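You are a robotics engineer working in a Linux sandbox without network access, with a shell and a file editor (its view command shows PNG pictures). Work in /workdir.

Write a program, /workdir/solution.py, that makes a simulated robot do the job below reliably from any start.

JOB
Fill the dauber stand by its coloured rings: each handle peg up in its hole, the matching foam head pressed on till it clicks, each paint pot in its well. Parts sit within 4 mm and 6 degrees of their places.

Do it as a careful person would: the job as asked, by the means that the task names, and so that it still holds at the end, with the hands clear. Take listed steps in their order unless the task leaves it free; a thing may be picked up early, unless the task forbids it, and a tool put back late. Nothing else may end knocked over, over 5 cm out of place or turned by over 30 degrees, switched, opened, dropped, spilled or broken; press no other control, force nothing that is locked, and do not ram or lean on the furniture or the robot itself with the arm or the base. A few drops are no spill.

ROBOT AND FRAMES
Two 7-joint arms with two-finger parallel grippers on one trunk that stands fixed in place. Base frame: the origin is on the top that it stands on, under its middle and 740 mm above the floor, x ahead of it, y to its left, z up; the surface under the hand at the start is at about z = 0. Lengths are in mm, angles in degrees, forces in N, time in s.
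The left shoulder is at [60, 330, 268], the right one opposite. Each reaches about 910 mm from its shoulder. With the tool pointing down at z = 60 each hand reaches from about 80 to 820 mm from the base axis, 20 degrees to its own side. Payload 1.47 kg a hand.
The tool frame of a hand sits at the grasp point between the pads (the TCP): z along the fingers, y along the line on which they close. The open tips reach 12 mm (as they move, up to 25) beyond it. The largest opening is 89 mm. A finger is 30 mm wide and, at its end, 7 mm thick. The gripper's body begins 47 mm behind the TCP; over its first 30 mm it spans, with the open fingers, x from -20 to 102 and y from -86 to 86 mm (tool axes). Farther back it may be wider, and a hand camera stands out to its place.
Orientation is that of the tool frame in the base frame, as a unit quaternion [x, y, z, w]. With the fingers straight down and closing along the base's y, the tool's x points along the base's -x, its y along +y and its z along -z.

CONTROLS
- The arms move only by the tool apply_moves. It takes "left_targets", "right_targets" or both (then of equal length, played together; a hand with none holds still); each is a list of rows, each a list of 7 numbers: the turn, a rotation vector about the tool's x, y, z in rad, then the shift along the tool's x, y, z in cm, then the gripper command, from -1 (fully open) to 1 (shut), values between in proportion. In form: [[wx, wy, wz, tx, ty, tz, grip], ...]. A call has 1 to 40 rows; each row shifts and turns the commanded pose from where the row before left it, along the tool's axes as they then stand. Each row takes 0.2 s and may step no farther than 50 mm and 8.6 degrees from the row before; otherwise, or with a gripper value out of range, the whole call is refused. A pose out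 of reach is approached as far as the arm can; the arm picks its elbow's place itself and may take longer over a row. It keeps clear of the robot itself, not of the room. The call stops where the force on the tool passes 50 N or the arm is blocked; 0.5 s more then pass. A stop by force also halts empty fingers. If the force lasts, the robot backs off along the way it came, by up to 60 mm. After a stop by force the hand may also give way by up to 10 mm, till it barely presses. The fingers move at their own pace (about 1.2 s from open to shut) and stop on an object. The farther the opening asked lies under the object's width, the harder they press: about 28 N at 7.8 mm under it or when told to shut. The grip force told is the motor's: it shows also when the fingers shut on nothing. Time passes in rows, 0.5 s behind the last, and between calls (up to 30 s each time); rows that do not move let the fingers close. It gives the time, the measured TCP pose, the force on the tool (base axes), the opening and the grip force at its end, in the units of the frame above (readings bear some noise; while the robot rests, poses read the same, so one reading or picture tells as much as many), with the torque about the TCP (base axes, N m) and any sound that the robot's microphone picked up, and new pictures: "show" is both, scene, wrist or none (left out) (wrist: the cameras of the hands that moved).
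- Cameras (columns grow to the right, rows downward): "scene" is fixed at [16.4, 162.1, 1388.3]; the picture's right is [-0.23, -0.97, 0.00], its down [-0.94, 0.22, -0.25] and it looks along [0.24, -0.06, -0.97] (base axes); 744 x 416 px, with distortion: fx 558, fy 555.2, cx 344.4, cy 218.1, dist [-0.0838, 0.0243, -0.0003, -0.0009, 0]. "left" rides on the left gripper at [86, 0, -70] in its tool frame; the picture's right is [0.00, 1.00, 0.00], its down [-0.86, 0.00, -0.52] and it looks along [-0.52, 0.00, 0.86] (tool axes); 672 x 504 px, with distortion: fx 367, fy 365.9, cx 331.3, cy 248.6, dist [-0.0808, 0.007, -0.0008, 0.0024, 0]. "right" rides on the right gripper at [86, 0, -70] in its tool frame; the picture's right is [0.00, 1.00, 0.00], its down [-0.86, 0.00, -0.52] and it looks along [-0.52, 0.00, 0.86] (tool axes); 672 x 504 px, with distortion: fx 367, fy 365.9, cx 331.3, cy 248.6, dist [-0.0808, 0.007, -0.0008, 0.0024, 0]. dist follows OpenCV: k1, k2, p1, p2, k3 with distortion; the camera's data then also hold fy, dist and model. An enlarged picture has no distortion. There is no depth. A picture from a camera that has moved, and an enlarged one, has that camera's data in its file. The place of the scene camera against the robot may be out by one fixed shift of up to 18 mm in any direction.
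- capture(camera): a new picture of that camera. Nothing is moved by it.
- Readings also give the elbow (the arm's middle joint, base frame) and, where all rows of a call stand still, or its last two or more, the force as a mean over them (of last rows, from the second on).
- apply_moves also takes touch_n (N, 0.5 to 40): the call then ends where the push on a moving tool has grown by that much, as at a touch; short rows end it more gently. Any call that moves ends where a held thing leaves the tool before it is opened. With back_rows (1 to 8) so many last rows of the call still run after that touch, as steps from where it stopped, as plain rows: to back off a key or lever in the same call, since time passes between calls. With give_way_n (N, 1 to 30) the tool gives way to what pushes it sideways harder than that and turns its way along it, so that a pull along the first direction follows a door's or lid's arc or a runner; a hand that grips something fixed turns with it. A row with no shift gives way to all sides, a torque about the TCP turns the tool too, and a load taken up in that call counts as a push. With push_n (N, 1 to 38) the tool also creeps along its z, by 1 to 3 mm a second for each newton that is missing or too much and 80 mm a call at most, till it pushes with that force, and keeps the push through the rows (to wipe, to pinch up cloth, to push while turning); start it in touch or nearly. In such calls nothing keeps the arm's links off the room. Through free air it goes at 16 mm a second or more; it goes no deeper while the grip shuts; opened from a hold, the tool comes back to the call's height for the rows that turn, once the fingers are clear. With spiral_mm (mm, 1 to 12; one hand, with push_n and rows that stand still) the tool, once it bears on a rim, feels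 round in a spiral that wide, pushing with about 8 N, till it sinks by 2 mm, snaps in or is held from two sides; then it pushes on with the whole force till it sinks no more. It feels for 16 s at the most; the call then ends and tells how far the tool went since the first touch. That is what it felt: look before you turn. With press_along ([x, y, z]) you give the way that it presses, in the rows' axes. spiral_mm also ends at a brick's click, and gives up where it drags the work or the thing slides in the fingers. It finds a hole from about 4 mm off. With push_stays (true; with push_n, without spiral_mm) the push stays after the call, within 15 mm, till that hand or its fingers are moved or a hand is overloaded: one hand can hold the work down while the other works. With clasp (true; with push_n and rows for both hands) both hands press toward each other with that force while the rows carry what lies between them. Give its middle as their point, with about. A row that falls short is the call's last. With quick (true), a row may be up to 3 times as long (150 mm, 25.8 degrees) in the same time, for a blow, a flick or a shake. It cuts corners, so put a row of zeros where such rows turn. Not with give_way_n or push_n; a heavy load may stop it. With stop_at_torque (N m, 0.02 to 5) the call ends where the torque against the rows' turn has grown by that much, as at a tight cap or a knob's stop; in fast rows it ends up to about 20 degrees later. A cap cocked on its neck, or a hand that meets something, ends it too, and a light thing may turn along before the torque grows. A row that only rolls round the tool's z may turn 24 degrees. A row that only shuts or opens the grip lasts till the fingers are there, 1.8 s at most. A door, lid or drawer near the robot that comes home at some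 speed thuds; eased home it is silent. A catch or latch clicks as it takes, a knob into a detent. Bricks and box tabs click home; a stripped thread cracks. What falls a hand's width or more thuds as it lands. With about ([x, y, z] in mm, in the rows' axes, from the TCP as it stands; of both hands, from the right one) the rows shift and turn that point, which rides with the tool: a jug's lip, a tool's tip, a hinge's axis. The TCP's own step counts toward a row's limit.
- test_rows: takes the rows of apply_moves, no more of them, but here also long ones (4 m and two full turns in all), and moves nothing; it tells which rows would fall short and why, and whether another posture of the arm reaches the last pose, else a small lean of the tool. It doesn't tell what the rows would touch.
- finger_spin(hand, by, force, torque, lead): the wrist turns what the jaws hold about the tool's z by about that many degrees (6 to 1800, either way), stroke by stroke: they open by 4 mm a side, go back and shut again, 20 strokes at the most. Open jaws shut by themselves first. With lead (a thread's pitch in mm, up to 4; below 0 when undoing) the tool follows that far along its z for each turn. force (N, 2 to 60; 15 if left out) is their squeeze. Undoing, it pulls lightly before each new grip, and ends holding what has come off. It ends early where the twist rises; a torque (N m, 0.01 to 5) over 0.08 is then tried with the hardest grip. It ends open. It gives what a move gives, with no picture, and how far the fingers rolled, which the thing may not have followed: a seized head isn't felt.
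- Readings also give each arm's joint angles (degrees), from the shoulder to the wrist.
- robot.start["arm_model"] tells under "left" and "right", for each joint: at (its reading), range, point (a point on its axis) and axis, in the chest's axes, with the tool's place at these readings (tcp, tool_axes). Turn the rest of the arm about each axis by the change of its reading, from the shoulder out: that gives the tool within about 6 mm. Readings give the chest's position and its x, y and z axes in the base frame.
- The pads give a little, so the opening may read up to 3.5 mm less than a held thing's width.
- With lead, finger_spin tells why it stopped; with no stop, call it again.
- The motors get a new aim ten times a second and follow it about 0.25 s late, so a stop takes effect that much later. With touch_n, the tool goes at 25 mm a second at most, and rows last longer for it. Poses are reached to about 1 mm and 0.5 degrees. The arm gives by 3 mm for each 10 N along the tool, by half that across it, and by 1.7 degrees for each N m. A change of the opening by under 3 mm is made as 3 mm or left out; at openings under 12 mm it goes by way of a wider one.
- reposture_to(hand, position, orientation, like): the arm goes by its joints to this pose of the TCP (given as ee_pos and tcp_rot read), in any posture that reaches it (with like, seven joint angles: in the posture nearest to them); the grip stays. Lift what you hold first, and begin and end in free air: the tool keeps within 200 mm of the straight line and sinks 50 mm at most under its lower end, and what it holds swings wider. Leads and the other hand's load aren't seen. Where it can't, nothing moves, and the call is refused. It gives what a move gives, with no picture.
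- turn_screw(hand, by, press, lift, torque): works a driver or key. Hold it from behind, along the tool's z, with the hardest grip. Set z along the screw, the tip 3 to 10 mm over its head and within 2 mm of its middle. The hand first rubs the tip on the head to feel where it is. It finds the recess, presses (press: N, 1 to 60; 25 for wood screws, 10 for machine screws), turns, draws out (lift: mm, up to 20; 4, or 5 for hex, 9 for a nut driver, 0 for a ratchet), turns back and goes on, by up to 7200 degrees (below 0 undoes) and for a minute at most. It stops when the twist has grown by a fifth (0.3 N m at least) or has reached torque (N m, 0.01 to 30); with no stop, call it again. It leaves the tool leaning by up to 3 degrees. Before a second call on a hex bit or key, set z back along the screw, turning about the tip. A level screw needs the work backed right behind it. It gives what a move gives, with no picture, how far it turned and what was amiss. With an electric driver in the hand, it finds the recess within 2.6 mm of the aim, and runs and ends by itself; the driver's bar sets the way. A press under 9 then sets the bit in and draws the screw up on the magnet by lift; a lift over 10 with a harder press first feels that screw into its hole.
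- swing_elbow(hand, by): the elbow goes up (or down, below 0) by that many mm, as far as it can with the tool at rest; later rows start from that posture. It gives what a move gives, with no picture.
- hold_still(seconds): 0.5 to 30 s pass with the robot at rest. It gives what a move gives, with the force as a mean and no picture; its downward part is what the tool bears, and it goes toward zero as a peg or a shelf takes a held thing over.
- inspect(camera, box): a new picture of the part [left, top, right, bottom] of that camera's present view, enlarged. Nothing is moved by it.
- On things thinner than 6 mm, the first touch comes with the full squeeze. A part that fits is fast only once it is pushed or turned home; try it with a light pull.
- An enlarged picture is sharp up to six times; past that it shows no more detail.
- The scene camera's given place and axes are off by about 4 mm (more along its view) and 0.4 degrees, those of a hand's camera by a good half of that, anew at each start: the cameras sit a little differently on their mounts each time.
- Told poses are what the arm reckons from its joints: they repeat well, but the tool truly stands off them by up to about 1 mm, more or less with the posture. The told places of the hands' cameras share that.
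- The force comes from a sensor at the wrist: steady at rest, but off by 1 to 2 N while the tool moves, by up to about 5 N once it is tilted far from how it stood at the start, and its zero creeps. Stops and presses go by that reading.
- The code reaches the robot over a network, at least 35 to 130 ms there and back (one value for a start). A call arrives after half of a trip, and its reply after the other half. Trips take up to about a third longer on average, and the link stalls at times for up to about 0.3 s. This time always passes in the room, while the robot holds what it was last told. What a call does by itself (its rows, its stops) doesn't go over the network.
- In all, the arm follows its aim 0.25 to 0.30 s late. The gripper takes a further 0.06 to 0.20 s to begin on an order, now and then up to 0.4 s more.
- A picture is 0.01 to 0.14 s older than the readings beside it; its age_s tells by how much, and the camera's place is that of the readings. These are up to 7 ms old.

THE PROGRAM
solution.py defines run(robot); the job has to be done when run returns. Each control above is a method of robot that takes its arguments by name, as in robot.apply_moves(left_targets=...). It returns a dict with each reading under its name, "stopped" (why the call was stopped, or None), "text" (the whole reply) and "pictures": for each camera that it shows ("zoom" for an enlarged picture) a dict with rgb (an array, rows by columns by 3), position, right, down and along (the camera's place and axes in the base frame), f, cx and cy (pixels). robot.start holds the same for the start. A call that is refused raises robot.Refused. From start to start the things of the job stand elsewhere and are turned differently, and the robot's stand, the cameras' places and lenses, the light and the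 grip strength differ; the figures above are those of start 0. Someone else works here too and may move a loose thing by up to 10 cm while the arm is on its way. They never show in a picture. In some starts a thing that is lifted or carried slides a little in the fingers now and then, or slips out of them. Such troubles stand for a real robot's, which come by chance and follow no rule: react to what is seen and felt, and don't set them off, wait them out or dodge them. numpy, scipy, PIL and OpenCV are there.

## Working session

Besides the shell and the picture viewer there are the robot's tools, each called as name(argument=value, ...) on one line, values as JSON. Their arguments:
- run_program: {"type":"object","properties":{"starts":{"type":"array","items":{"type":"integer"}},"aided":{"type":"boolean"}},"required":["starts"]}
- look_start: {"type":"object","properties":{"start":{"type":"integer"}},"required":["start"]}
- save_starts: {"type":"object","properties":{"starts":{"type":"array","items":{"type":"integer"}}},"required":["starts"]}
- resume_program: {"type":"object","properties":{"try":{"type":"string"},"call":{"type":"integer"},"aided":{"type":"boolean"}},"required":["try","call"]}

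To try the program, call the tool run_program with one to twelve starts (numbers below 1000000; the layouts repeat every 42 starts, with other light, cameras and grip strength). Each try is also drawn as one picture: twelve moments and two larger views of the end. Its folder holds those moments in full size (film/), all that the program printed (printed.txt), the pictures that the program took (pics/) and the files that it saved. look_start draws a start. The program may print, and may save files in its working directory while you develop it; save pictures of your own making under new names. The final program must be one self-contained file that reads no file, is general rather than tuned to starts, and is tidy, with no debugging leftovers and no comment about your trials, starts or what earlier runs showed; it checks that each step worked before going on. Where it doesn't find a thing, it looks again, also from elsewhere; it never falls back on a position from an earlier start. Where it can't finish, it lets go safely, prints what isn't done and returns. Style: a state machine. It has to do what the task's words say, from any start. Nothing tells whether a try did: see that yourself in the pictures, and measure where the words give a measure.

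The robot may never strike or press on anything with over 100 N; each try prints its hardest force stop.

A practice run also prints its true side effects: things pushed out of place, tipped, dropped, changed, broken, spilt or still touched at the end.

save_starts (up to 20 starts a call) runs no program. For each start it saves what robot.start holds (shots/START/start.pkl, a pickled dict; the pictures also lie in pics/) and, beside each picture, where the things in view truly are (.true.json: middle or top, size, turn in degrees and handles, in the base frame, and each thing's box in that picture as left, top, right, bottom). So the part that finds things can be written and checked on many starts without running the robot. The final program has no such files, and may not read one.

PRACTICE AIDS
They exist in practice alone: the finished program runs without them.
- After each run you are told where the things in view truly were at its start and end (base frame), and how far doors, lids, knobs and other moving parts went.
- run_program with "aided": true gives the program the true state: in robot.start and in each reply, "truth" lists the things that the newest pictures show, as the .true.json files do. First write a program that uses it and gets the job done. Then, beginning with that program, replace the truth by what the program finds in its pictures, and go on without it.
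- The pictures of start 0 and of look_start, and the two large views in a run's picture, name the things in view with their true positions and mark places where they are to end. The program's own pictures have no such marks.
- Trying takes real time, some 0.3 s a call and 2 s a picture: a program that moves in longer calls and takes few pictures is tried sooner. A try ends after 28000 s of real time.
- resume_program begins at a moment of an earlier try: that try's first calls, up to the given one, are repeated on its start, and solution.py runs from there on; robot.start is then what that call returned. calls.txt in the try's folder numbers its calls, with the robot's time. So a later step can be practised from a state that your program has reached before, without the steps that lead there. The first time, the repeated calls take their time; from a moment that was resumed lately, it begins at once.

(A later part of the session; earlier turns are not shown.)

```bash
cd /workdir && cat src/p2_room.py src/p3_eyes.py
```

```text
# ---------------------------------------------------------------------------------------- arms and room

class Arm:
    """Kinematics of one arm.  Joint vectors come in batches, (n, 7), in radians."""

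    def __init__(self, model, chest):
        self.at = np.radians(model["at"])
        self.limits = np.radians(model["range"])
        self.points = np.array(model["point"]) + chest
        self.axes = unit(model["axis"])
        self.tcp = np.array(model["tcp"]) + chest
        self.tool = Rotation.from_matrix(np.transpose(model["tool_axes"])).as_matrix()
        self.skews = np.cross(np.eye(3), self.axes[:, None, :])
        self.shoulder = self.points[0]
        self.sense = np.sign(self.axes[0, 2])

    def forward(self, q):
        """Points on the joints' axes, the axes, and the tool's pose."""
        angles = (q - self.at)[:, :, None, None]
        turns = np.eye(3) + np.sin(angles) * self.skews + (1 - np.cos(angles)) * (self.skews @ self.skews)
        R, t = np.broadcast_to(np.eye(3), (len(q), 3, 3)), np.zeros((len(q), 3))
        points, axes = np.empty((len(q), 7, 3)), np.empty((len(q), 7, 3))
        for i in range(7):
            points[:, i], axes[:, i] = R @ self.points[i] + t, R @ self.axes[i]
            R = R @ turns[:, i]
            t = points[:, i] - R @ self.points[i]
        return points, axes, Pose(R @ self.tcp + t, R @ self.tool)

    def linearise(self, q, goal):
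        points, axes, tool = self.forward(q)
        jacobian = np.concatenate([np.cross(axes, tool.p[:, None] - points) / 300.0, axes], axis=2)
        error = np.concatenate([(goal.p - tool.p) / 300.0, rotvec_of(goal.R @ tool.R.transpose(0, 2, 1))], axis=1)
        return jacobian.transpose(0, 2, 1), error

    def approach(self, q, goal, rounds):
        """Least joint motion toward the goal, as the arm itself does it; also the error left."""
        for _ in range(rounds):
            jacobian, error = self.linearise(q, goal)
            back = jacobian.transpose(0, 2, 1)
            step = (back @ np.linalg.solve(jacobian @ back + 1e-5 * np.eye(6), error[:, :, None]))[:, :, 0]
            q = q + step / np.maximum(1.0, np.abs(step).max(axis=1, keepdims=True) / 0.5)
        return q, np.linalg.norm(error, axis=1)

    def slide(self, q, starts, ends):
        """The postures after a straight shift of the tool."""
        for share in (0.5, 1.0, 1.0):
            q, _ = self.approach(q, Pose(starts.p + share * (ends.p - starts.p), ends.R), 2)
        return q

    def follow(self, q, path):
        """The postures along a path of poses, or None where the arm could not follow it smoothly."""
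        postures = [q]
        for p, R in zip(*path):
            q, error = self.approach(q[None], Pose(p, R), 3)
            q = q[0]
            if error[0] > 0.03 or self.slack(q) < 2.0 or np.abs(q - postures[-1]).max() > 0.6:
                return None
            postures.append(q)
        return np.array(postures[1:])

    def postures_for(self, goals):
        """Postures with the elbow in different places for each goal: (index of the goal, posture)."""
        swivels = np.radians([-80, -55, -30, 0, 30, 55, 80])
        index = np.repeat(np.arange(len(goals.p)), len(swivels))
        goal = select(goals, index)
        swivel = np.tile(swivels, len(goals.p))
        wrist = goal.p - 247.0 * goal.R[:, :, 2] - self.shoulder
        reach = np.hypot(wrist[:, 0], wrist[:, 1])
        q = np.tile(np.radians([0.0, 0.0, 0.0, 0.0, 0.0, 60.0, 0.0]), (len(index), 1))
        q[:, 0], q[:, 2] = self.sense * np.arctan2(wrist[:, 1], wrist[:, 0]) + swivel, -swivel
        q[:, 1] = np.radians(np.interp(reach, [150, 400, 700], [-55, -10, 50]))
        q[:, 3] = np.radians(np.interp(reach, [150, 400, 700], [165, 135, 50]))
        _, axes, tool = self.forward(q)
        side, wanted = tool.R[:, :, 1], goal.R[:, :, 1]
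        q[:, 6] = np.arctan2((np.cross(side, wanted) * axes[:, 6]).sum(axis=1), (side * wanted).sum(axis=1))
        q, error = self.approach(q, goal, 10)
        q[:, ::2] = np.radians(wrapped(np.degrees(q[:, ::2])))
        good = (error < 1e-3) & (self.slack(q) > 4.0)
        return index[good], q[good]

    def slack(self, q):
        """Degrees to the nearest joint limit."""
        return np.degrees(np.minimum(q - self.limits[:, 0], self.limits[:, 1] - q).min(axis=-1))

    def awkwardness(self, q):
        """Grows near joint limits and singular postures, and as the elbow drops to a side."""
        points, _, tool = self.forward(q)
        ease = np.linalg.svd(self.linearise(q, tool)[0], compute_uv=False)[:, -1]
        return (np.maximum(0.0, 14.0 - self.slack(q)) + 150.0 * np.maximum(0.0, 0.2 - ease)
                + 0.05 * np.maximum(0.0, 520.0 - points[:, 3, 2]))

    def balls(self, q):
        """Balls that wrap the links from the upper arm to the wrist: centres (n, k, 3), radii (k,)."""
        points, axes, tool = self.forward(q)
        shoulder, upper, elbow, wrist, flange = (points[:, i] for i in (0, 2, 3, 4, 6))
        crook = wrist + axes[:, 4] * ((elbow - wrist) * axes[:, 4]).sum(axis=1, keepdims=True)
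        knuckle = flange - 97.0 * tool.R[:, :, 2]
        centres = [shoulder + share * (upper - shoulder) for share in (0.35, 0.7)] + [elbow]
        centres += [crook + share * (wrist - crook) for share in (0.1, 0.35, 0.6, 0.8, 1.0)]
        centres += [knuckle, (knuckle + flange) / 2]
        return np.stack(centres, axis=1), np.array([70.0, 70, 85, 65, 60, 62, 70, 68, 55, 50]), tool


def fingertip(opening):
    """How far the fingertips reach beyond the TCP; they swing on 55 mm links."""
    return math.sqrt(55.0 ** 2 - (opening / 2 - 9.0) ** 2) - 30.0


def hand_balls(opening):
    """The hand as balls (x, y, z, radius) in the tool frame; the thin fingers are a cloud of points."""
    tip, half = fingertip(opening), opening / 2
    balls = [(92, 0, -80, 22), (60, 0, -103, 13), (-47, 0, -89, 19), (-47, 0, -108, 19),
             (0, 0, -130, 42), (0, 0, -165, 45)]
    for side in (-1, 1):
        for back, thickness in ((0, 7), (12, 11), (25, 14), (38, 20)):
            balls += [(x, side * (half + y), tip - back, 0) for x in (-15, 0, 15) for y in (0, thickness)]
        balls += [(0, side * (half + 21), tip - 60, 15), (0, side * max(half + 28, 45), tip - 82, 15),
                  (0, side * 22, -72, 26), (0, side * 25, -100, 32)]
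    return np.array(balls, float)


def gap_to_box(points, low, high):
    outside = np.maximum(np.asarray(low) - points, points - np.asarray(high))
    return np.linalg.norm(np.maximum(outside, 0.0), axis=-1) + np.minimum(outside.max(axis=-1), 0.0)


def gap_to_pillars(points, pillars):
    """Distance to the nearest of some upright cylinders (x, y, radius, bottom, top)."""
    x, y, radius, bottom, top = np.transpose(pillars)
    out = np.hypot(points[..., 0, None] - x, points[..., 1, None] - y) - radius
    over = np.maximum(points[..., 2, None] - top, bottom - points[..., 2, None])
    gaps = np.hypot(np.maximum(out, 0.0), np.maximum(over, 0.0)) + np.minimum(np.maximum(out, over), 0.0)
    return gaps.min(axis=-1)


def gap_to_rod(points, a, b):
    a, b = np.asarray(a, float), np.asarray(b, float)
    share = np.clip((points - a) @ (b - a) / ((b - a) @ (b - a)), 0.0, 1.0)
    return np.linalg.norm(points - a - share[..., None] * (b - a), axis=-1)


class Room:
    """Everything that the hands and arms have to keep clear of."""
    WALL_BEYOND_BOARD = 150.0       # the room's walls run this close past the board's left and far edges
    SILL_DEPTH, SILL_Z, SILL_END = 50.0, (240.0, 295.0), 130.0
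    GUARD = 98.0                    # the robot itself keeps a hand's flanks this far from a pedestal's axis

    def __init__(self, shoulders, leftmost):
        self.shoulders = shoulders
        self.leftmost = leftmost        # how far left the robot reached at the start
        self.stand = self.board = None
        self.parts = {}
        self.sockets = []

    def move_stand(self, place):
        """Note the stand's place; what has been put into it goes along."""
        for part in self.parts.values():
            if part.placed:
                part.put(joined(place.pose, relative(self.stand.pose, part.pose)))
        self.stand = place

    def floor_at(self, point):
        on_stand = self.stand.to_local(point)
        if np.all(np.abs(on_stand[:2]) < STAND_HALF):
            return HOLE_TOP if on_stand[0] > STAND_STEP else WELL_TOP
        return BOARD_TOP if self.on_board_by(point) > 0 else 0.0

    def on_board_by(self, point):
        """How far inside the board's outline a point lies; below 0 outside."""
        return float((BOARD_HALF - np.abs(self.board.to_local(point)[:2])).min())

    def wall_limits(self):
        if self.board is None:
            return 720.0, self.leftmost + 5.0
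        return self.board.xy + BOARD_HALF + self.WALL_BEYOND_BOARD

    def work_area(self):
        """The ranges of x and y in which a part may lie."""
        x, y = self.board.xy
        return (-70.0, x + BOARD_HALF[0] + 110.0), (y - BOARD_HALF[1] - 190.0, y + BOARD_HALF[1] + 135.0)

    def pillars(self, skip):
        """The upright cylinders that the parts and the empty sockets take up."""
        pillars = [(*xy, SOCKET_RADIUS, -50.0, SOCKET_TOP) for xy in self.sockets]
        pillars += [pillar for part in self.parts.values() if part not in skip for pillar in part.pillars]
        return np.reshape(pillars, (-1, 5))

    def free_spots(self, skip):
        """Spots on the board, and the level distance from each to the nearest thing."""
        xs, ys = (np.arange(35.0 - half, half - 34.0, 35.0) for half in BOARD_HALF)
        spots = self.board.to_base(level_grid(xs, ys, BOARD_TOP).reshape(-1, 3))
        gaps = gap_to_box(self.stand.to_local(spots)[:, :2], -STAND_HALF, STAND_HALF)
        for x, y, radius, _, _ in self.pillars(skip):
            gaps = np.minimum(gaps, np.hypot(spots[:, 0] - x, spots[:, 1] - y) - radius)
        return spots, gaps

    def gap_to_things(self, points, skip=()):
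        """Distance to the table and what is on it.  Before the survey, all below 160 mm counts as taken."""
        if self.board is None:
            return points[..., 2] - 160.0
        low = points[..., 2] < 260.0
        gaps = np.where(low, points[..., 2], points[..., 2] - 150.0)
        near = points[low]
        if len(near):
            on_stand = self.stand.to_local(near)
            found = [gaps[low], gap_to_box(self.board.to_local(near), [*-BOARD_HALF, -50.0], [*BOARD_HALF, BOARD_TOP]),
                     gap_to_box(on_stand, [*-STAND_HALF, -50.0], [*STAND_HALF, WELL_TOP]),
                     gap_to_box(on_stand, [STAND_STEP, -STAND_HALF[1], -50.0], [*STAND_HALF, HOLE_TOP])]
            pillars = self.pillars(skip)
            close = gap_to_box(pillars[:, :2], near[:, :2].min(axis=0), near[:, :2].max(axis=0)) < 130.0
            if close.any():
                found.append(gap_to_pillars(near, pillars[close]))
            gaps[low] = np.min(found, axis=0)
        return gaps

    def hides(self, points, eye, skip=()):
        """Which points the eye cannot see for the things in front of them."""
        steps = np.concatenate([np.arange(2.0, 20.0, 3.0), np.arange(20.0, 170.0, 8.0)])
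        rays = points[:, None] + steps[:, None] * unit(eye - points)[:, None]
        return (self.gap_to_things(rays, skip).min(axis=1) < -0.5) | (self.gap_to_robot(rays[:, 7::3]).min(axis=1) < 0.0)

    def gap_to_walls(self, points):
        far, left = self.wall_limits()
        sill = gap_to_box(points, [-900.0, left - self.SILL_DEPTH, self.SILL_Z[0]],
                          [self.SILL_END, left + 100.0, self.SILL_Z[1]])
        return np.minimum(np.minimum(far - points[..., 0], left - points[..., 1]), sill)

    def gap_to_trunk(self, points):
        """Distance to the mast between the arms."""
        return np.min([gap_to_pillars(points, [(0.0, 0.0, 50.0, -50.0, 60.0)]),
                       gap_to_box(points, [-100.0, -28.0, 50.0], [70.0, 28.0, 125.0]),
                       gap_to_rod(points, [-7.0, 0.0, 135.0], [-165.0, 0.0, 740.0]) - 20.0], axis=0)

    def gap_to_pedestal(self, points, hand):
        x, y = self.shoulders[hand][:2]
        return gap_to_pillars(points, [(x, y, 64.0, -50.0, 15.0), (x, y, 48.0, -50.0, 170.0),
                                       (x, y, 85.0, 170.0, 320.0)])

    def gap_to_robot(self, points):
        return np.min([self.gap_to_trunk(points), *(self.gap_to_pedestal(points, hand) for hand in HANDS)], axis=0)

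    def hand_clearance(self, poses, balls, skip=()):
        """For each tool pose, the least room around the hand."""
        points = poses.p[:, None] + balls[:, :3] @ poses.R.transpose(0, 2, 1)
        gaps = self.gap_to_things(points, skip) - balls[:, 3]
        stout = balls[:, 3] > 0
        gaps[:, stout] -= 3.0
        fixed = np.minimum(self.gap_to_robot(points) - 4.0, self.gap_to_walls(points))
        flanks = poses.p[:, None, :2] + np.array([[-55.0], [55.0]]) * poses.R[:, None, :2, 1]
        guarded = [np.linalg.norm(flanks - shoulder[:2], axis=2) - self.GUARD for shoulder in self.shoulders.values()]
        return np.hstack([gaps, fixed - balls[:, 3], *guarded]).min(axis=1)



# ---------------------------------------------------------------------------------------- finding things

# How each kind can come to rest: (profile, tilt of its axis, directions of the tilt to try).  The usual way is first.
RESTS = {"pot": [("pot", 0, 1), ("pot", 90, 16), ("pot", 180, 1)],
         "head": [("head", 0, 1), ("head", 88, 16), ("head", 167, 6)],
         "handle": [("handle in socket", 0, 1), ("handle", 87, 40)]}
EDGE_TILT = 18.0                    # of a part that stands half on the board

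Find = namedtuple("Find", "score pose profile")
NOTHING = Find(0.0, None, None)
Seed = namedtuple("Seed", "pixel height rests")     # a pixel that may show the point at this height on a part's axis


class Part:
    def __init__(self, kind, colour):
        self.kind, self.colour, self.name = kind, colour, f"{MATERIALS[colour]} {kind}"
        self.shapes = {profile: Solid(PROFILES[profile], colour) for profile, _, _ in RESTS[kind]}
        self.solid = self.shapes[kind]
        self.pose, self.profile, self.pillars = None, kind, []
        self.score = 0.0            # of the sighting that gave the pose; 0 while the pose is only a guess
        self.views = []             # pictures that showed it at this pose
        self.placed = False
        self.clicked = False        # of a head: it was heard to snap onto its peg

    @property
    def middle(self):
        return placed(self.pose, self.solid.middle)

    @property
    def axis(self):
        return self.pose.R[:, 2]

    @property
    def tilt(self):
        return angle_between(self.axis, UP)

    @property
    def sure(self):
        """Whether one picture showed it plainly, or several agree."""
        return self.score >= (Eyes.SURE if len(self.views) < 2 else Eyes.AGREED)

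    def balls(self):
< truncated lines 298-436 >
...urn ANY not in self.ring_colours

    def find_board(self, pictures):
        shape, stand = board_shape(), self.room.stand
        line = np.arange(-200.0, 201.0, 8.0)
        middles = stand.to_base(level_grid(line, line, 0.0).reshape(-1, 3))
        edges, R = select(shape.whole.edges, slice(None, None, 2)), about_z(stand.yaw)
        votes = np.zeros(len(middles))
        for picture in pictures:
            inside, outside = (picture.project(middles[:, None] + (edges.points + side * edges.across) @ R.T)
                               for side in (-7.0, 7.0))
            fitting = picture.looks_like(WOOD, inside) * (1.0 - picture.looks_like(WOOD, outside))
            seen = picture.lookup(picture.free, inside) & picture.lookup(picture.free, outside)
            votes += ((fitting - 0.2) * seen).sum(axis=1)
        self.room.board = self.fit_place(shape, pictures, Place(middles[votes.argmax(), :2], stand.yaw), (8, 4))

    def calibrate(self, camera, pictures):
        """Find how a camera sits on its hand and renders white, from views of the rings; True if they agree."""
        stand, told, shape = self.room.stand, camera.told_mount, ring_shape([ANY] * len(SLOT_Y))

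        def place_of(x):
            camera.mount = Pose(told.p + x[3:6], told.R @ turn(np.radians(x[6:9])))
            return Place(stand.xy + x[:2], stand.yaw + x[2])

        place = place_of(fit(shape, pictures, lambda x: place_of(x).pose, np.zeros(9),
                             lambda x: np.append(x[3:6] / 2.0, x[6:] / 0.2), (7, 4, 2, 2), self.hidden()))
        self.room.move_stand(place)
        if not self.read_rings(pictures):
            return False
        white_ring = [HOLE_X, SLOT_Y[self.ring_colours.index(WHITE)], HOLE_TOP] + (HOLE_RING - 4.0) * circle(24)
        camera.cast = np.median([picture.cast + picture.lookup(picture.chroma, pixel) for picture in pictures
                                 for pixel in picture.project(place.to_base(white_ring))
                                 if picture.lookup(picture.free, pixel)], axis=0)
        for picture in pictures:
            picture.classify()
        shape = ring_shape(self.ring_colours)
        return all(Sighting(picture, shape, place.pose, self.hidden()).score() > self.SURE for picture in pictures)

    # -- loose parts

    def guesses(self, part, spot, rests):
        """The ways in which a part might rest near a spot: (profile, floor, axes)."""
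        room = self.room
        for floor in {room.floor_at(near) for near in np.vstack([spot, spot + 14.0 * circle(6)])}:
            for profile, tilt, count in rests:
                yield profile, floor, math.sin(math.radians(tilt)) * circle(count) + math.cos(math.radians(tilt)) * UP
        if len(rests) > 1 and part.kind != "handle" and -28.0 < room.on_board_by(spot) < 8.0:
            outward = min(about_z(room.board.yaw + 90.0 * np.arange(4))[:, :, 0],
                          key=lambda way: room.on_board_by(spot + 10.0 * way))
            yield part.kind, 0.0, [unit(UP + math.tan(math.radians(EDGE_TILT)) * outward)]

    def search(self, part, pictures, seed, reach=10.0):
        """The resting pose that fits best, within some mm of a seed in the first picture."""
        picture, finds = pictures[0], []
        spot = picture.at_height(seed.pixel, 30.0)[0]
        reach /= picture.mm_per_pixel(spot)

        def resting(shape, floor, axis, pixel):
            z = floor + shape.rest_height(axis) + (seed.height - shape.middle[2]) * axis[2]
            return Pose(picture.at_height(pixel, z)[0] - seed.height * axis, frame_around(axis))

        for profile, floor, axes in self.guesses(part, spot, seed.rests):
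            shape, best = part.shapes[profile], NOTHING
            for axis in axes:
                sighting = Sighting(picture, shape, resting(shape, floor, axis, seed.pixel))
                shift, score = sighting.slide(reach, max(2.0, reach / 8)) if sighting.is_usable() else (None, 0.0)
                if score > best.score:
                    best = Find(score, resting(shape, floor, axis, seed.pixel + shift), profile)
            finds.append(best)
        least = max(0.22, 0.6 * max(find.score for find in finds))
        finds = [self.settle(part, pictures, find) for find in finds if find.score > least]
        return max(finds, key=self.merit, default=NOTHING)

    def merit(self, find):
        """A find's score, weighed by whether the board's edge allows it to stand so."""
        foot, tilt = find.pose.p, angle_between(find.pose.R[:, 2], UP)
        inside = self.room.on_board_by(foot)
        if tilt < 5.0:
            return find.score + (0.03 if (inside > -3.0 if foot[2] > BOARD_TOP / 2 else inside < -13.0) else -0.15)
        return find.score - (0.15 if tilt < 45.0 and not -18.0 < inside < 6.0 else 0.0)

    def settle(self, part, pictures, find):
        """Refine a resting pose; the height and the tilt give only a little."""
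        shape, tilt = part.shapes[find.profile], angle_between(find.pose.R[:, 2], UP)
        hidden = self.hidden(part)
        give = 0.3 if tilt < 5.0 else 2.0

        def pose_of(x):
            return moved(find.pose, shape.middle, x)

        def prior(x):
            tipped = x[3:] if tilt < 5.0 or tilt > 175.0 else [angle_between(pose_of(x).R[:, 2], UP) - tilt]
            return np.concatenate([x[:2] / 20.0, [x[2] / (0.5 * give)], np.divide(tipped, give), x[3:] / 30.0])

        pose = pose_of(fit(shape, pictures, pose_of, np.zeros(5), prior, (5, 3, 2), hidden))
        sightings = [Sighting(picture, shape, pose, hidden) for picture in pictures]
        shares = np.array([sighting.share for sighting in sightings])
        score = np.dot([sighting.score() for sighting in sightings], shares) / max(shares.sum(), 1e-6)
        return Find(float(score * ramp(shares.max(), 0.25, 0.65)), pose, find.profile)

    def colour_of(self, kind, picture, find):
        """The colour that a picture shows on a find's painted faces, or None if it shows too little of them."""
        sighting = Sighting(picture, self.blanks[kind].shapes[find.profile], find.pose)
        pixels = sighting.patches[sighting.materials == PAINTED]
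        if len(pixels) < 3:
            return None
        paint, woodiness = paint_and_wood(*np.median(picture.lookup(picture.chroma, pixels), axis=0))
        if kind == "handle":        # an upright shaft is lit by the board
            woodiness -= 0.16 * abs(find.pose.R[2, 2])
        if paint < 0.22:
            return GREEN if paint < -0.2 else WHITE
        return PURPLE if woodiness < -0.18 else PINK if woodiness < 0.18 else RED

    def seeds(self, part, picture):
        """Where a picture might show a part, by its lid, its socket, its collar or its own colour."""
        rests = RESTS[part.kind]
        if part.kind == "pot":
            seeds = [Seed(pixel, 39.0, rests) for pixel in blobs(picture, BLACK, (120, 1800))]
        elif part.colour == PAINTED:
            seeds = [Seed(pixel, 14.0, rests[:1]) for pixel in blobs(picture, BROWN, (300, 1800))]
        elif part.kind == "handle":
            seeds = [Seed(pixel, 40.0, rests[1:]) for pixel in blobs(picture, part.colour, (300, 1400))]
            seeds += [Seed(pixel, 85.0, rests[1:]) for pixel in blobs(picture, WOOD, (80, 450))]
        elif part.colour == WHITE:
            grid = level_grid(*(np.arange(low, high, 3.0) for low, high in self.room.work_area()), 30.0)
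            seeds = [Seed(pixel, 26.0, rests) for pixel in pale_balls(picture, grid.reshape(-1, 3), part.solid.radius)]
        else:
            seeds = [Seed(pixel, 26.0, rests) for pixel in blobs(picture, part.colour, (250, 2200))]
        return (seed for seed in seeds if self.is_vacant(picture, seed.pixel))

    def is_vacant(self, picture, pixel):
        """Whether a pixel looks, not too flatly, into the work area, and at nothing that is known to be there."""
        room, spot = self.room, picture.at_height(pixel, 25.0)[0]
        low, high = np.transpose(room.work_area())
        if np.any(spot[:2] < low) or np.any(spot[:2] > high) or angle_between(picture.pose.p - spot, UP) > 62.0:
            return False
        if room.gap_to_robot(picture.at_height(pixel, 12.0)[0]) < 3.0:
            return False
        floor = room.floor_at(picture.at_height(pixel, WELL_TOP)[0])
        unsure = [part for part in room.parts.values() if not (part.sure or part.placed)]
        return not room.hides(picture.at_height(pixel, floor + 4.0), picture.pose.p, unsure)[0]

    def is_apart(self, part, find):
        """Whether a find is no piece of the robot, of the stand or of another part that has been seen."""
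        room, middle = self.room, placed(find.pose, part.solid.middle)
        weaker = [other for other in room.parts.values() if other is part or other.score < 0.8 * find.score]
        if room.gap_to_robot(middle * [1.0, 1.0, 0.0]) < 10.0 or room.gap_to_things(middle[None], weaker)[0] < 3.0:
            return False
        doubtful = room.floor_at(middle) > BOARD_TOP or any(math.dist(middle, spot) < 20.0 for spot in self.phantoms)
        return find.score >= self.SURE or not doubtful

    def scan(self, pictures):
        """Look in some pictures, taken one after the other, for the parts that have not been seen for sure."""
        parts = self.room.parts
        strays = [part for part in parts.values() if part.kind == "handle" and part.pose is not None]
        heads = [parts["head", colour] for colour in (GREEN, RED, PURPLE, PINK, WHITE)]
        for sought in (self.blanks["pot"], self.blanks["handle"], *strays, *heads):
            for picture in pictures:
                unsure = [part for part in parts.values() if part.kind == sought.kind and not part.sure
                          and not part.placed and sought.colour in (PAINTED, part.colour)]
                for seed in self.seeds(sought, picture) if unsure else ():
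                    if all(part.sure for part in unsure):
                        break
                    find = self.search(sought, [picture], seed)
                    colour = self.colour_of(sought.kind, picture, find) if find.score >= self.LIKELY else None
                    part = parts.get((sought.kind, colour))
                    if part in unsure:
                        views = self.views_of(part, find, picture, pictures)
                        find = self.search(part, views, seed)
                        if find.score > max(self.LIKELY, part.score) and self.is_apart(part, find):
                            part.adopt(find, views)

    def shows(self, picture, part, find):
        """Whether a picture has a free and near enough view of a find."""
        sighting = Sighting(picture, part.shapes[find.profile], find.pose, self.hidden(part))
        return sighting.share > 0.8 and picture.mm_per_pixel(find.pose.p) < 1.4

    def views_of(self, part, find, first, pictures):
        """The first picture and up to two more that show a find from other sides."""
        views = [first]
        for picture in sorted(pictures, key=lambda picture: picture.mm_per_pixel(find.pose.p)):
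            apart = min(angle_between(view.pose.p - find.pose.p, picture.pose.p - find.pose.p) for view in views)
            if len(views) < 3 and apart > 12.0 and self.shows(picture, part, find):
                views.append(picture)
        return views

    def review(self, picture):
        """Give up the loose parts that a new picture plainly doesn't show where they were, and look for them."""
        for part in self.room.parts.values():
            find = Find(part.score, part.pose, part.profile)
            if part.score and not part.placed and self.shows(picture, part, find):
                if Sighting(picture, part.shapes[part.profile], part.pose, self.hidden(part)).score() < self.LIKELY:
                    if self.settle(part, [picture], find).score < self.GONE:
                        part.lose()
        self.scan([picture])

    def examine(self, part, picture):
        """Measure a part closely, with the earlier views to tell how it rests; True if it is there."""
        seed = Seed(picture.project(part.middle), part.solid.middle[2], RESTS[part.kind])
        find, views = self.search(part, [picture], seed, 14.0), []
        if part.views:
            agreed = self.search(part, [picture, *part.views], seed, 14.0)
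            if agreed.score > max(self.LIKELY, find.score - 0.2):
                find, views = self.settle(part, [picture], agreed), part.views
        if find.score < self.LIKELY or self.colour_of(part.kind, picture, find) not in (part.colour, None):
            self.phantoms.append(part.middle)
            part.lose()
            return False
        part.adopt(find, views or [picture])
        return True

    # -- parts in the hand and in the stand

    def home_of(self, part):
        """The pose in which a part belongs."""
        if part.kind == "head":
            handle = self.room.parts["handle", part.colour]
            if handle.placed:
                return Pose(placed(handle.pose, COLLAR_TOP * UP), np.eye(3))
        x, z = {"handle": (HOLE_X, HOLE_FLOOR), "head": (HOLE_X, HOLE_FLOOR + COLLAR_TOP),
                "pot": (WELL_X, WELL_FLOOR)}[part.kind]
        return Pose(self.room.stand.to_base([x, SLOT_Y[self.ring_colours.index(part.colour)], z]), np.eye(3))

    def at_home(self, part, picture):
        """Fit a part where it belongs; a handle has some play in its hole."""
        home, hidden = self.home_of(part), self.hidden(part)
        spread = (0.4, 0.4, 0.1, 3.0, 3.0) if part.kind == "handle" else (2.0, 2.0, 0.3, 0.5, 0.5)
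        pivot = (HOLE_TOP - HOLE_FLOOR) / 2 * UP
        x = fit(part.solid, [picture], lambda x: moved(home, pivot, x), np.zeros(5), lambda x: x / spread,
                (10, 5, 2), hidden)
        sighting = Sighting(picture, part.solid, moved(home, pivot, x), hidden)
        return Find(sighting.score(), sighting.pose, part.kind), sighting.share

    @staticmethod
    def in_hand(part, picture, held, width):
        """Measure a held part in the tool's frame, starting from where it was gripped; foam is squashed to the width."""
        tool, pivot = picture.tool, part.solid.middle
        squash = np.diag([1.0, min(1.0, width / (2 * part.solid.radius)) if part.kind == "head" else 1.0, 1.0])

        def pose_of(x):
            pose = moved(held, pivot, x)
            return joined(tool, Pose(squash @ pose.p, squash @ pose.R))

        finds = []
        for slid in (0.0, 4.0, 9.0, 14.0, -5.0):
            start = np.append(-slid * held.R[:, 2], [0.0, 0.0])
            x = fit(part.solid, [picture], pose_of, start,
                    lambda x: np.append((x - start)[:3] @ held.R / (0.35, 0.5, 3.0), x[3:]), (9, 4, 2))
            score = Sighting(picture, part.solid, pose_of(x)).score() - 0.003 * abs(slid)
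            finds.append(Find(score, moved(held, pivot, x), part.kind))
        return max(finds, key=lambda find: find.score)
```

```bash
cd /workdir && sed -n 42,190p src/p3_eyes.py
```

```text
        return self.score >= (Eyes.SURE if len(self.views) < 2 else Eyes.AGREED)

    def balls(self):
        """Balls along the axis that wrap the part: (height, radius)."""
        if self.kind == "handle":
            return np.array([(h, 7.0) for h in range(5, 80, 10)] + [(82.0, 11.0), (92.0, 6.0)])
        return np.array([(14.0, 21.5), (self.solid.length - 15.0, 22.0)])

    def put(self, pose):
        """Note where the part is, and the upright cylinders that it takes up."""
        self.pose = pose
        if self.tilt > 8.0:
            spots = ((placed(pose, h * UP), r) for h, r in self.balls())
            self.pillars = [(x, y, r, z - r, z + r) for (x, y, z), r in spots]
            return
        bands = [(0, self.solid.length, self.solid.radius)]
        if self.kind == "handle":
            bands = [(0, 79, 6.5), (79, COLLAR_TOP, 10.5), (COLLAR_TOP, self.solid.length, 4.5)]
        if self.profile == "handle in socket":
            bands.append((0, SOCKET_TOP - BOARD_TOP, SOCKET_RADIUS))
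        self.pillars = [(*placed(pose, (low + high) / 2 * UP)[:2], r, pose.p[2] + low, pose.p[2] + high)
                        for low, high, r in bands]

    def adopt(self, find, views):
        self.score, self.profile, self.views = find.score, find.profile, views
        self.put(find.pose)

    def lose(self):
        self.score, self.views, self.placed = 0.0, [], False


def moved(pose, pivot, x):
    """A pose shifted by x[:3] and tipped by x[3:5] degrees about a point of its own."""
    R = pose.R @ turn(np.radians([x[3], x[4], 0.0]))
    return Pose(placed(pose, pivot) + x[:3] - R @ pivot, R)


def blobs(picture, material, areas):
    """The middle pixels of those patches of a material whose area in mm2 lies in a range."""
    mask = ((picture.likeness[..., material] > 0.5) & picture.free).astype(np.uint8)
    _, _, stats, centres = cv2.connectedComponentsWithStats(cv2.morphologyEx(mask, cv2.MORPH_OPEN, np.ones((2, 2))))
    sight = picture.at_height(np.nan_to_num(centres), 30.0) - picture.pose.p
    sizes = stats[:, cv2.CC_STAT_AREA] * ((sight @ picture.pose.R[:, 2]) / picture.focal[0]) ** 2
    return centres[1:][(sizes[1:] > areas[0]) & (sizes[1:] < areas[1])]


def pale_balls(picture, points, radius):
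    """The pixels of those points around which the picture best shows the outline of a pale ball."""
    pixels = picture.project(points)
    points = points[picture.lookup(picture.free, pixels) & (picture.looks_like(WHITE, pixels) > 0.3)]
    if not len(points):
        return []
    sight = unit(points - picture.pose.p)
    one = unit(np.cross(sight, picture.pose.R[:, 0]))
    rim = np.einsum("kj,jnc->nkc", circle(16)[:, :2], np.stack([one, np.cross(sight, one)]))
    width = max(2.5, 1.5 * picture.mm_per_pixel(points.mean(axis=0)))
    inside, outside = (picture.project(points[:, None] + (radius + side) * rim) for side in (-width, width))
    fitting = contrast(picture.lookup(picture.rgb, inside), picture.lookup(picture.rgb, outside))
    scores = (fitting * picture.looks_like(WHITE, inside) * picture.lookup(picture.free, outside)).mean(axis=1)
    spots = []
    while len(spots) < 8 and scores.max() > 0.3:
        spots.append(points[scores.argmax()])
        scores[np.linalg.norm(points - spots[-1], axis=1) < 1.5 * radius] = 0.0
    return picture.project(np.reshape(spots, (-1, 3)))


def ring_evidence(picture, xs, ys, z, rim):
    """For each point of a grid and each colour, how well the picture shows a ring around it."""
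    pixels, step = picture.project(level_grid(xs, ys, z)), xs[1] - xs[0]
    plan = picture.lookup(picture.likeness, pixels)
    distance = step * np.hypot(*np.mgrid[-12:13, -12:13])
    on, off = (np.maximum(0.0, 1.0 - np.abs(distance - radius) / step) for radius in (rim - 3.0, rim + 3.5))
    wood = cv2.filter2D(plan[..., WOOD], -1, off / off.sum())
    rings = np.stack([cv2.filter2D(plan[..., colour], -1, on / on.sum()) for colour in range(len(COLOURS))])
    return (wood * rings - 0.25) * picture.lookup(picture.free, pixels)


class Eyes:
    # Scores: taken as it is from one view, or from several; worth a closer look; not there.
    SURE, AGREED, LIKELY, GONE = 0.62, 0.53, 0.45, 0.25

    def __init__(self, room):
        self.room = room
        self.cameras = {hand: Camera() for hand in HANDS}
        self.blanks = {kind: Part(kind, PAINTED) for kind in KINDS}
        self.ring_colours = [ANY] * len(SLOT_Y)
        self.phantoms = []          # where a part was thought to be, and wasn't

    def hidden(self, *skip):
        return lambda points, eye: self.room.hides(points, eye, skip)

    # -- the stand and the board

    @staticmethod
    def fit_place(shape, pictures, place, reaches, hidden=None, spread=(30.0, 30.0, 10.0)):
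        def place_of(x):
            return Place(place.xy + x[:2], place.yaw + x[2])

        x = fit(shape, pictures, lambda x: place_of(x).pose, np.zeros(3), lambda x: x / spread, reaches, hidden)
        return place_of(x)

    def find_stand(self, pictures):
        """Look for the two rows of rings anywhere in some pictures; True if they are there."""
        step, best, place = 3.0, 0.0, None
        xs, ys = np.arange(-50.0, 750.0, step), np.arange(-650.0, 650.0, step)
        maps = [sum(ring_evidence(picture, xs, ys, z, rim) for picture in pictures) for _, z, rim in RINGS]
        rings = [([x, y, 0.0], evidence.max(axis=0) if colour == ANY else evidence[colour])
                 for y, colour in zip(SLOT_Y, self.ring_colours) for (x, _, _), evidence in zip(RINGS, maps)]
        for yaw in np.arange(-180.0, 180.0, 2.0):
            total = sum(np.roll(evidence, -np.rint(about_z(yaw) @ centre / step).astype(int)[:2], (0, 1))
                        for centre, evidence in rings)
            if total.max() > best:
                i, j = np.unravel_index(total.argmax(), total.shape)
                best, place = total.max(), Place(np.array([xs[i], ys[j]]), yaw)
        if best < 1.5:
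            return False
        self.room.move_stand(self.fit_place(ring_shape(self.ring_colours), pictures, place, (5, 2.5)))
        return True

    def track_stand(self, picture):
        """Follow a small move of the stand; False if the picture doesn't show it about where it was."""
        shape, hidden = ring_shape(self.ring_colours), self.hidden()
        place = self.fit_place(shape, [picture], self.room.stand, (8, 4, 2), hidden, (5.0, 5.0, 0.3))
        if Sighting(picture, shape, place.pose, hidden).score() < self.LIKELY:
            return False
        self.room.move_stand(place)
        return True

    def read_rings(self, pictures):
        """Tell each slot's colour; True if every ring was seen plainly."""
        votes = np.zeros((len(SLOT_Y), len(COLOURS)))
        for picture in pictures:
            for x, z, rim in RINGS:
                centres = level_grid([x], SLOT_Y, z).reshape(-1, 1, 3)
                on, off = (picture.project(self.room.stand.to_base(centres + (rim + side) * circle(12)))
                           for side in (-3.0, 3.0))
                fitting = picture.lookup(picture.likeness, on)[..., :BLACK] * picture.looks_like(WOOD, off)[..., None]
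                votes += ((fitting - 0.25) * picture.lookup(picture.free, on)[..., None]).mean(axis=1)
        slots, colours = linear_sum_assignment(-votes)
        if votes[slots, colours].min() > 0.5:
            self.ring_colours = list(colours)
        return ANY not in self.ring_colours

    def find_board(self, pictures):
        shape, stand = board_shape(), self.room.stand
        line = np.arange(-200.0, 201.0, 8.0)
        middles = stand.to_base(level_grid(line, line, 0.0).reshape(-1, 3))
        edges, R = select(shape.whole.edges, slice(None, None, 2)), about_z(stand.yaw)
        votes = np.zeros(len(middles))
```

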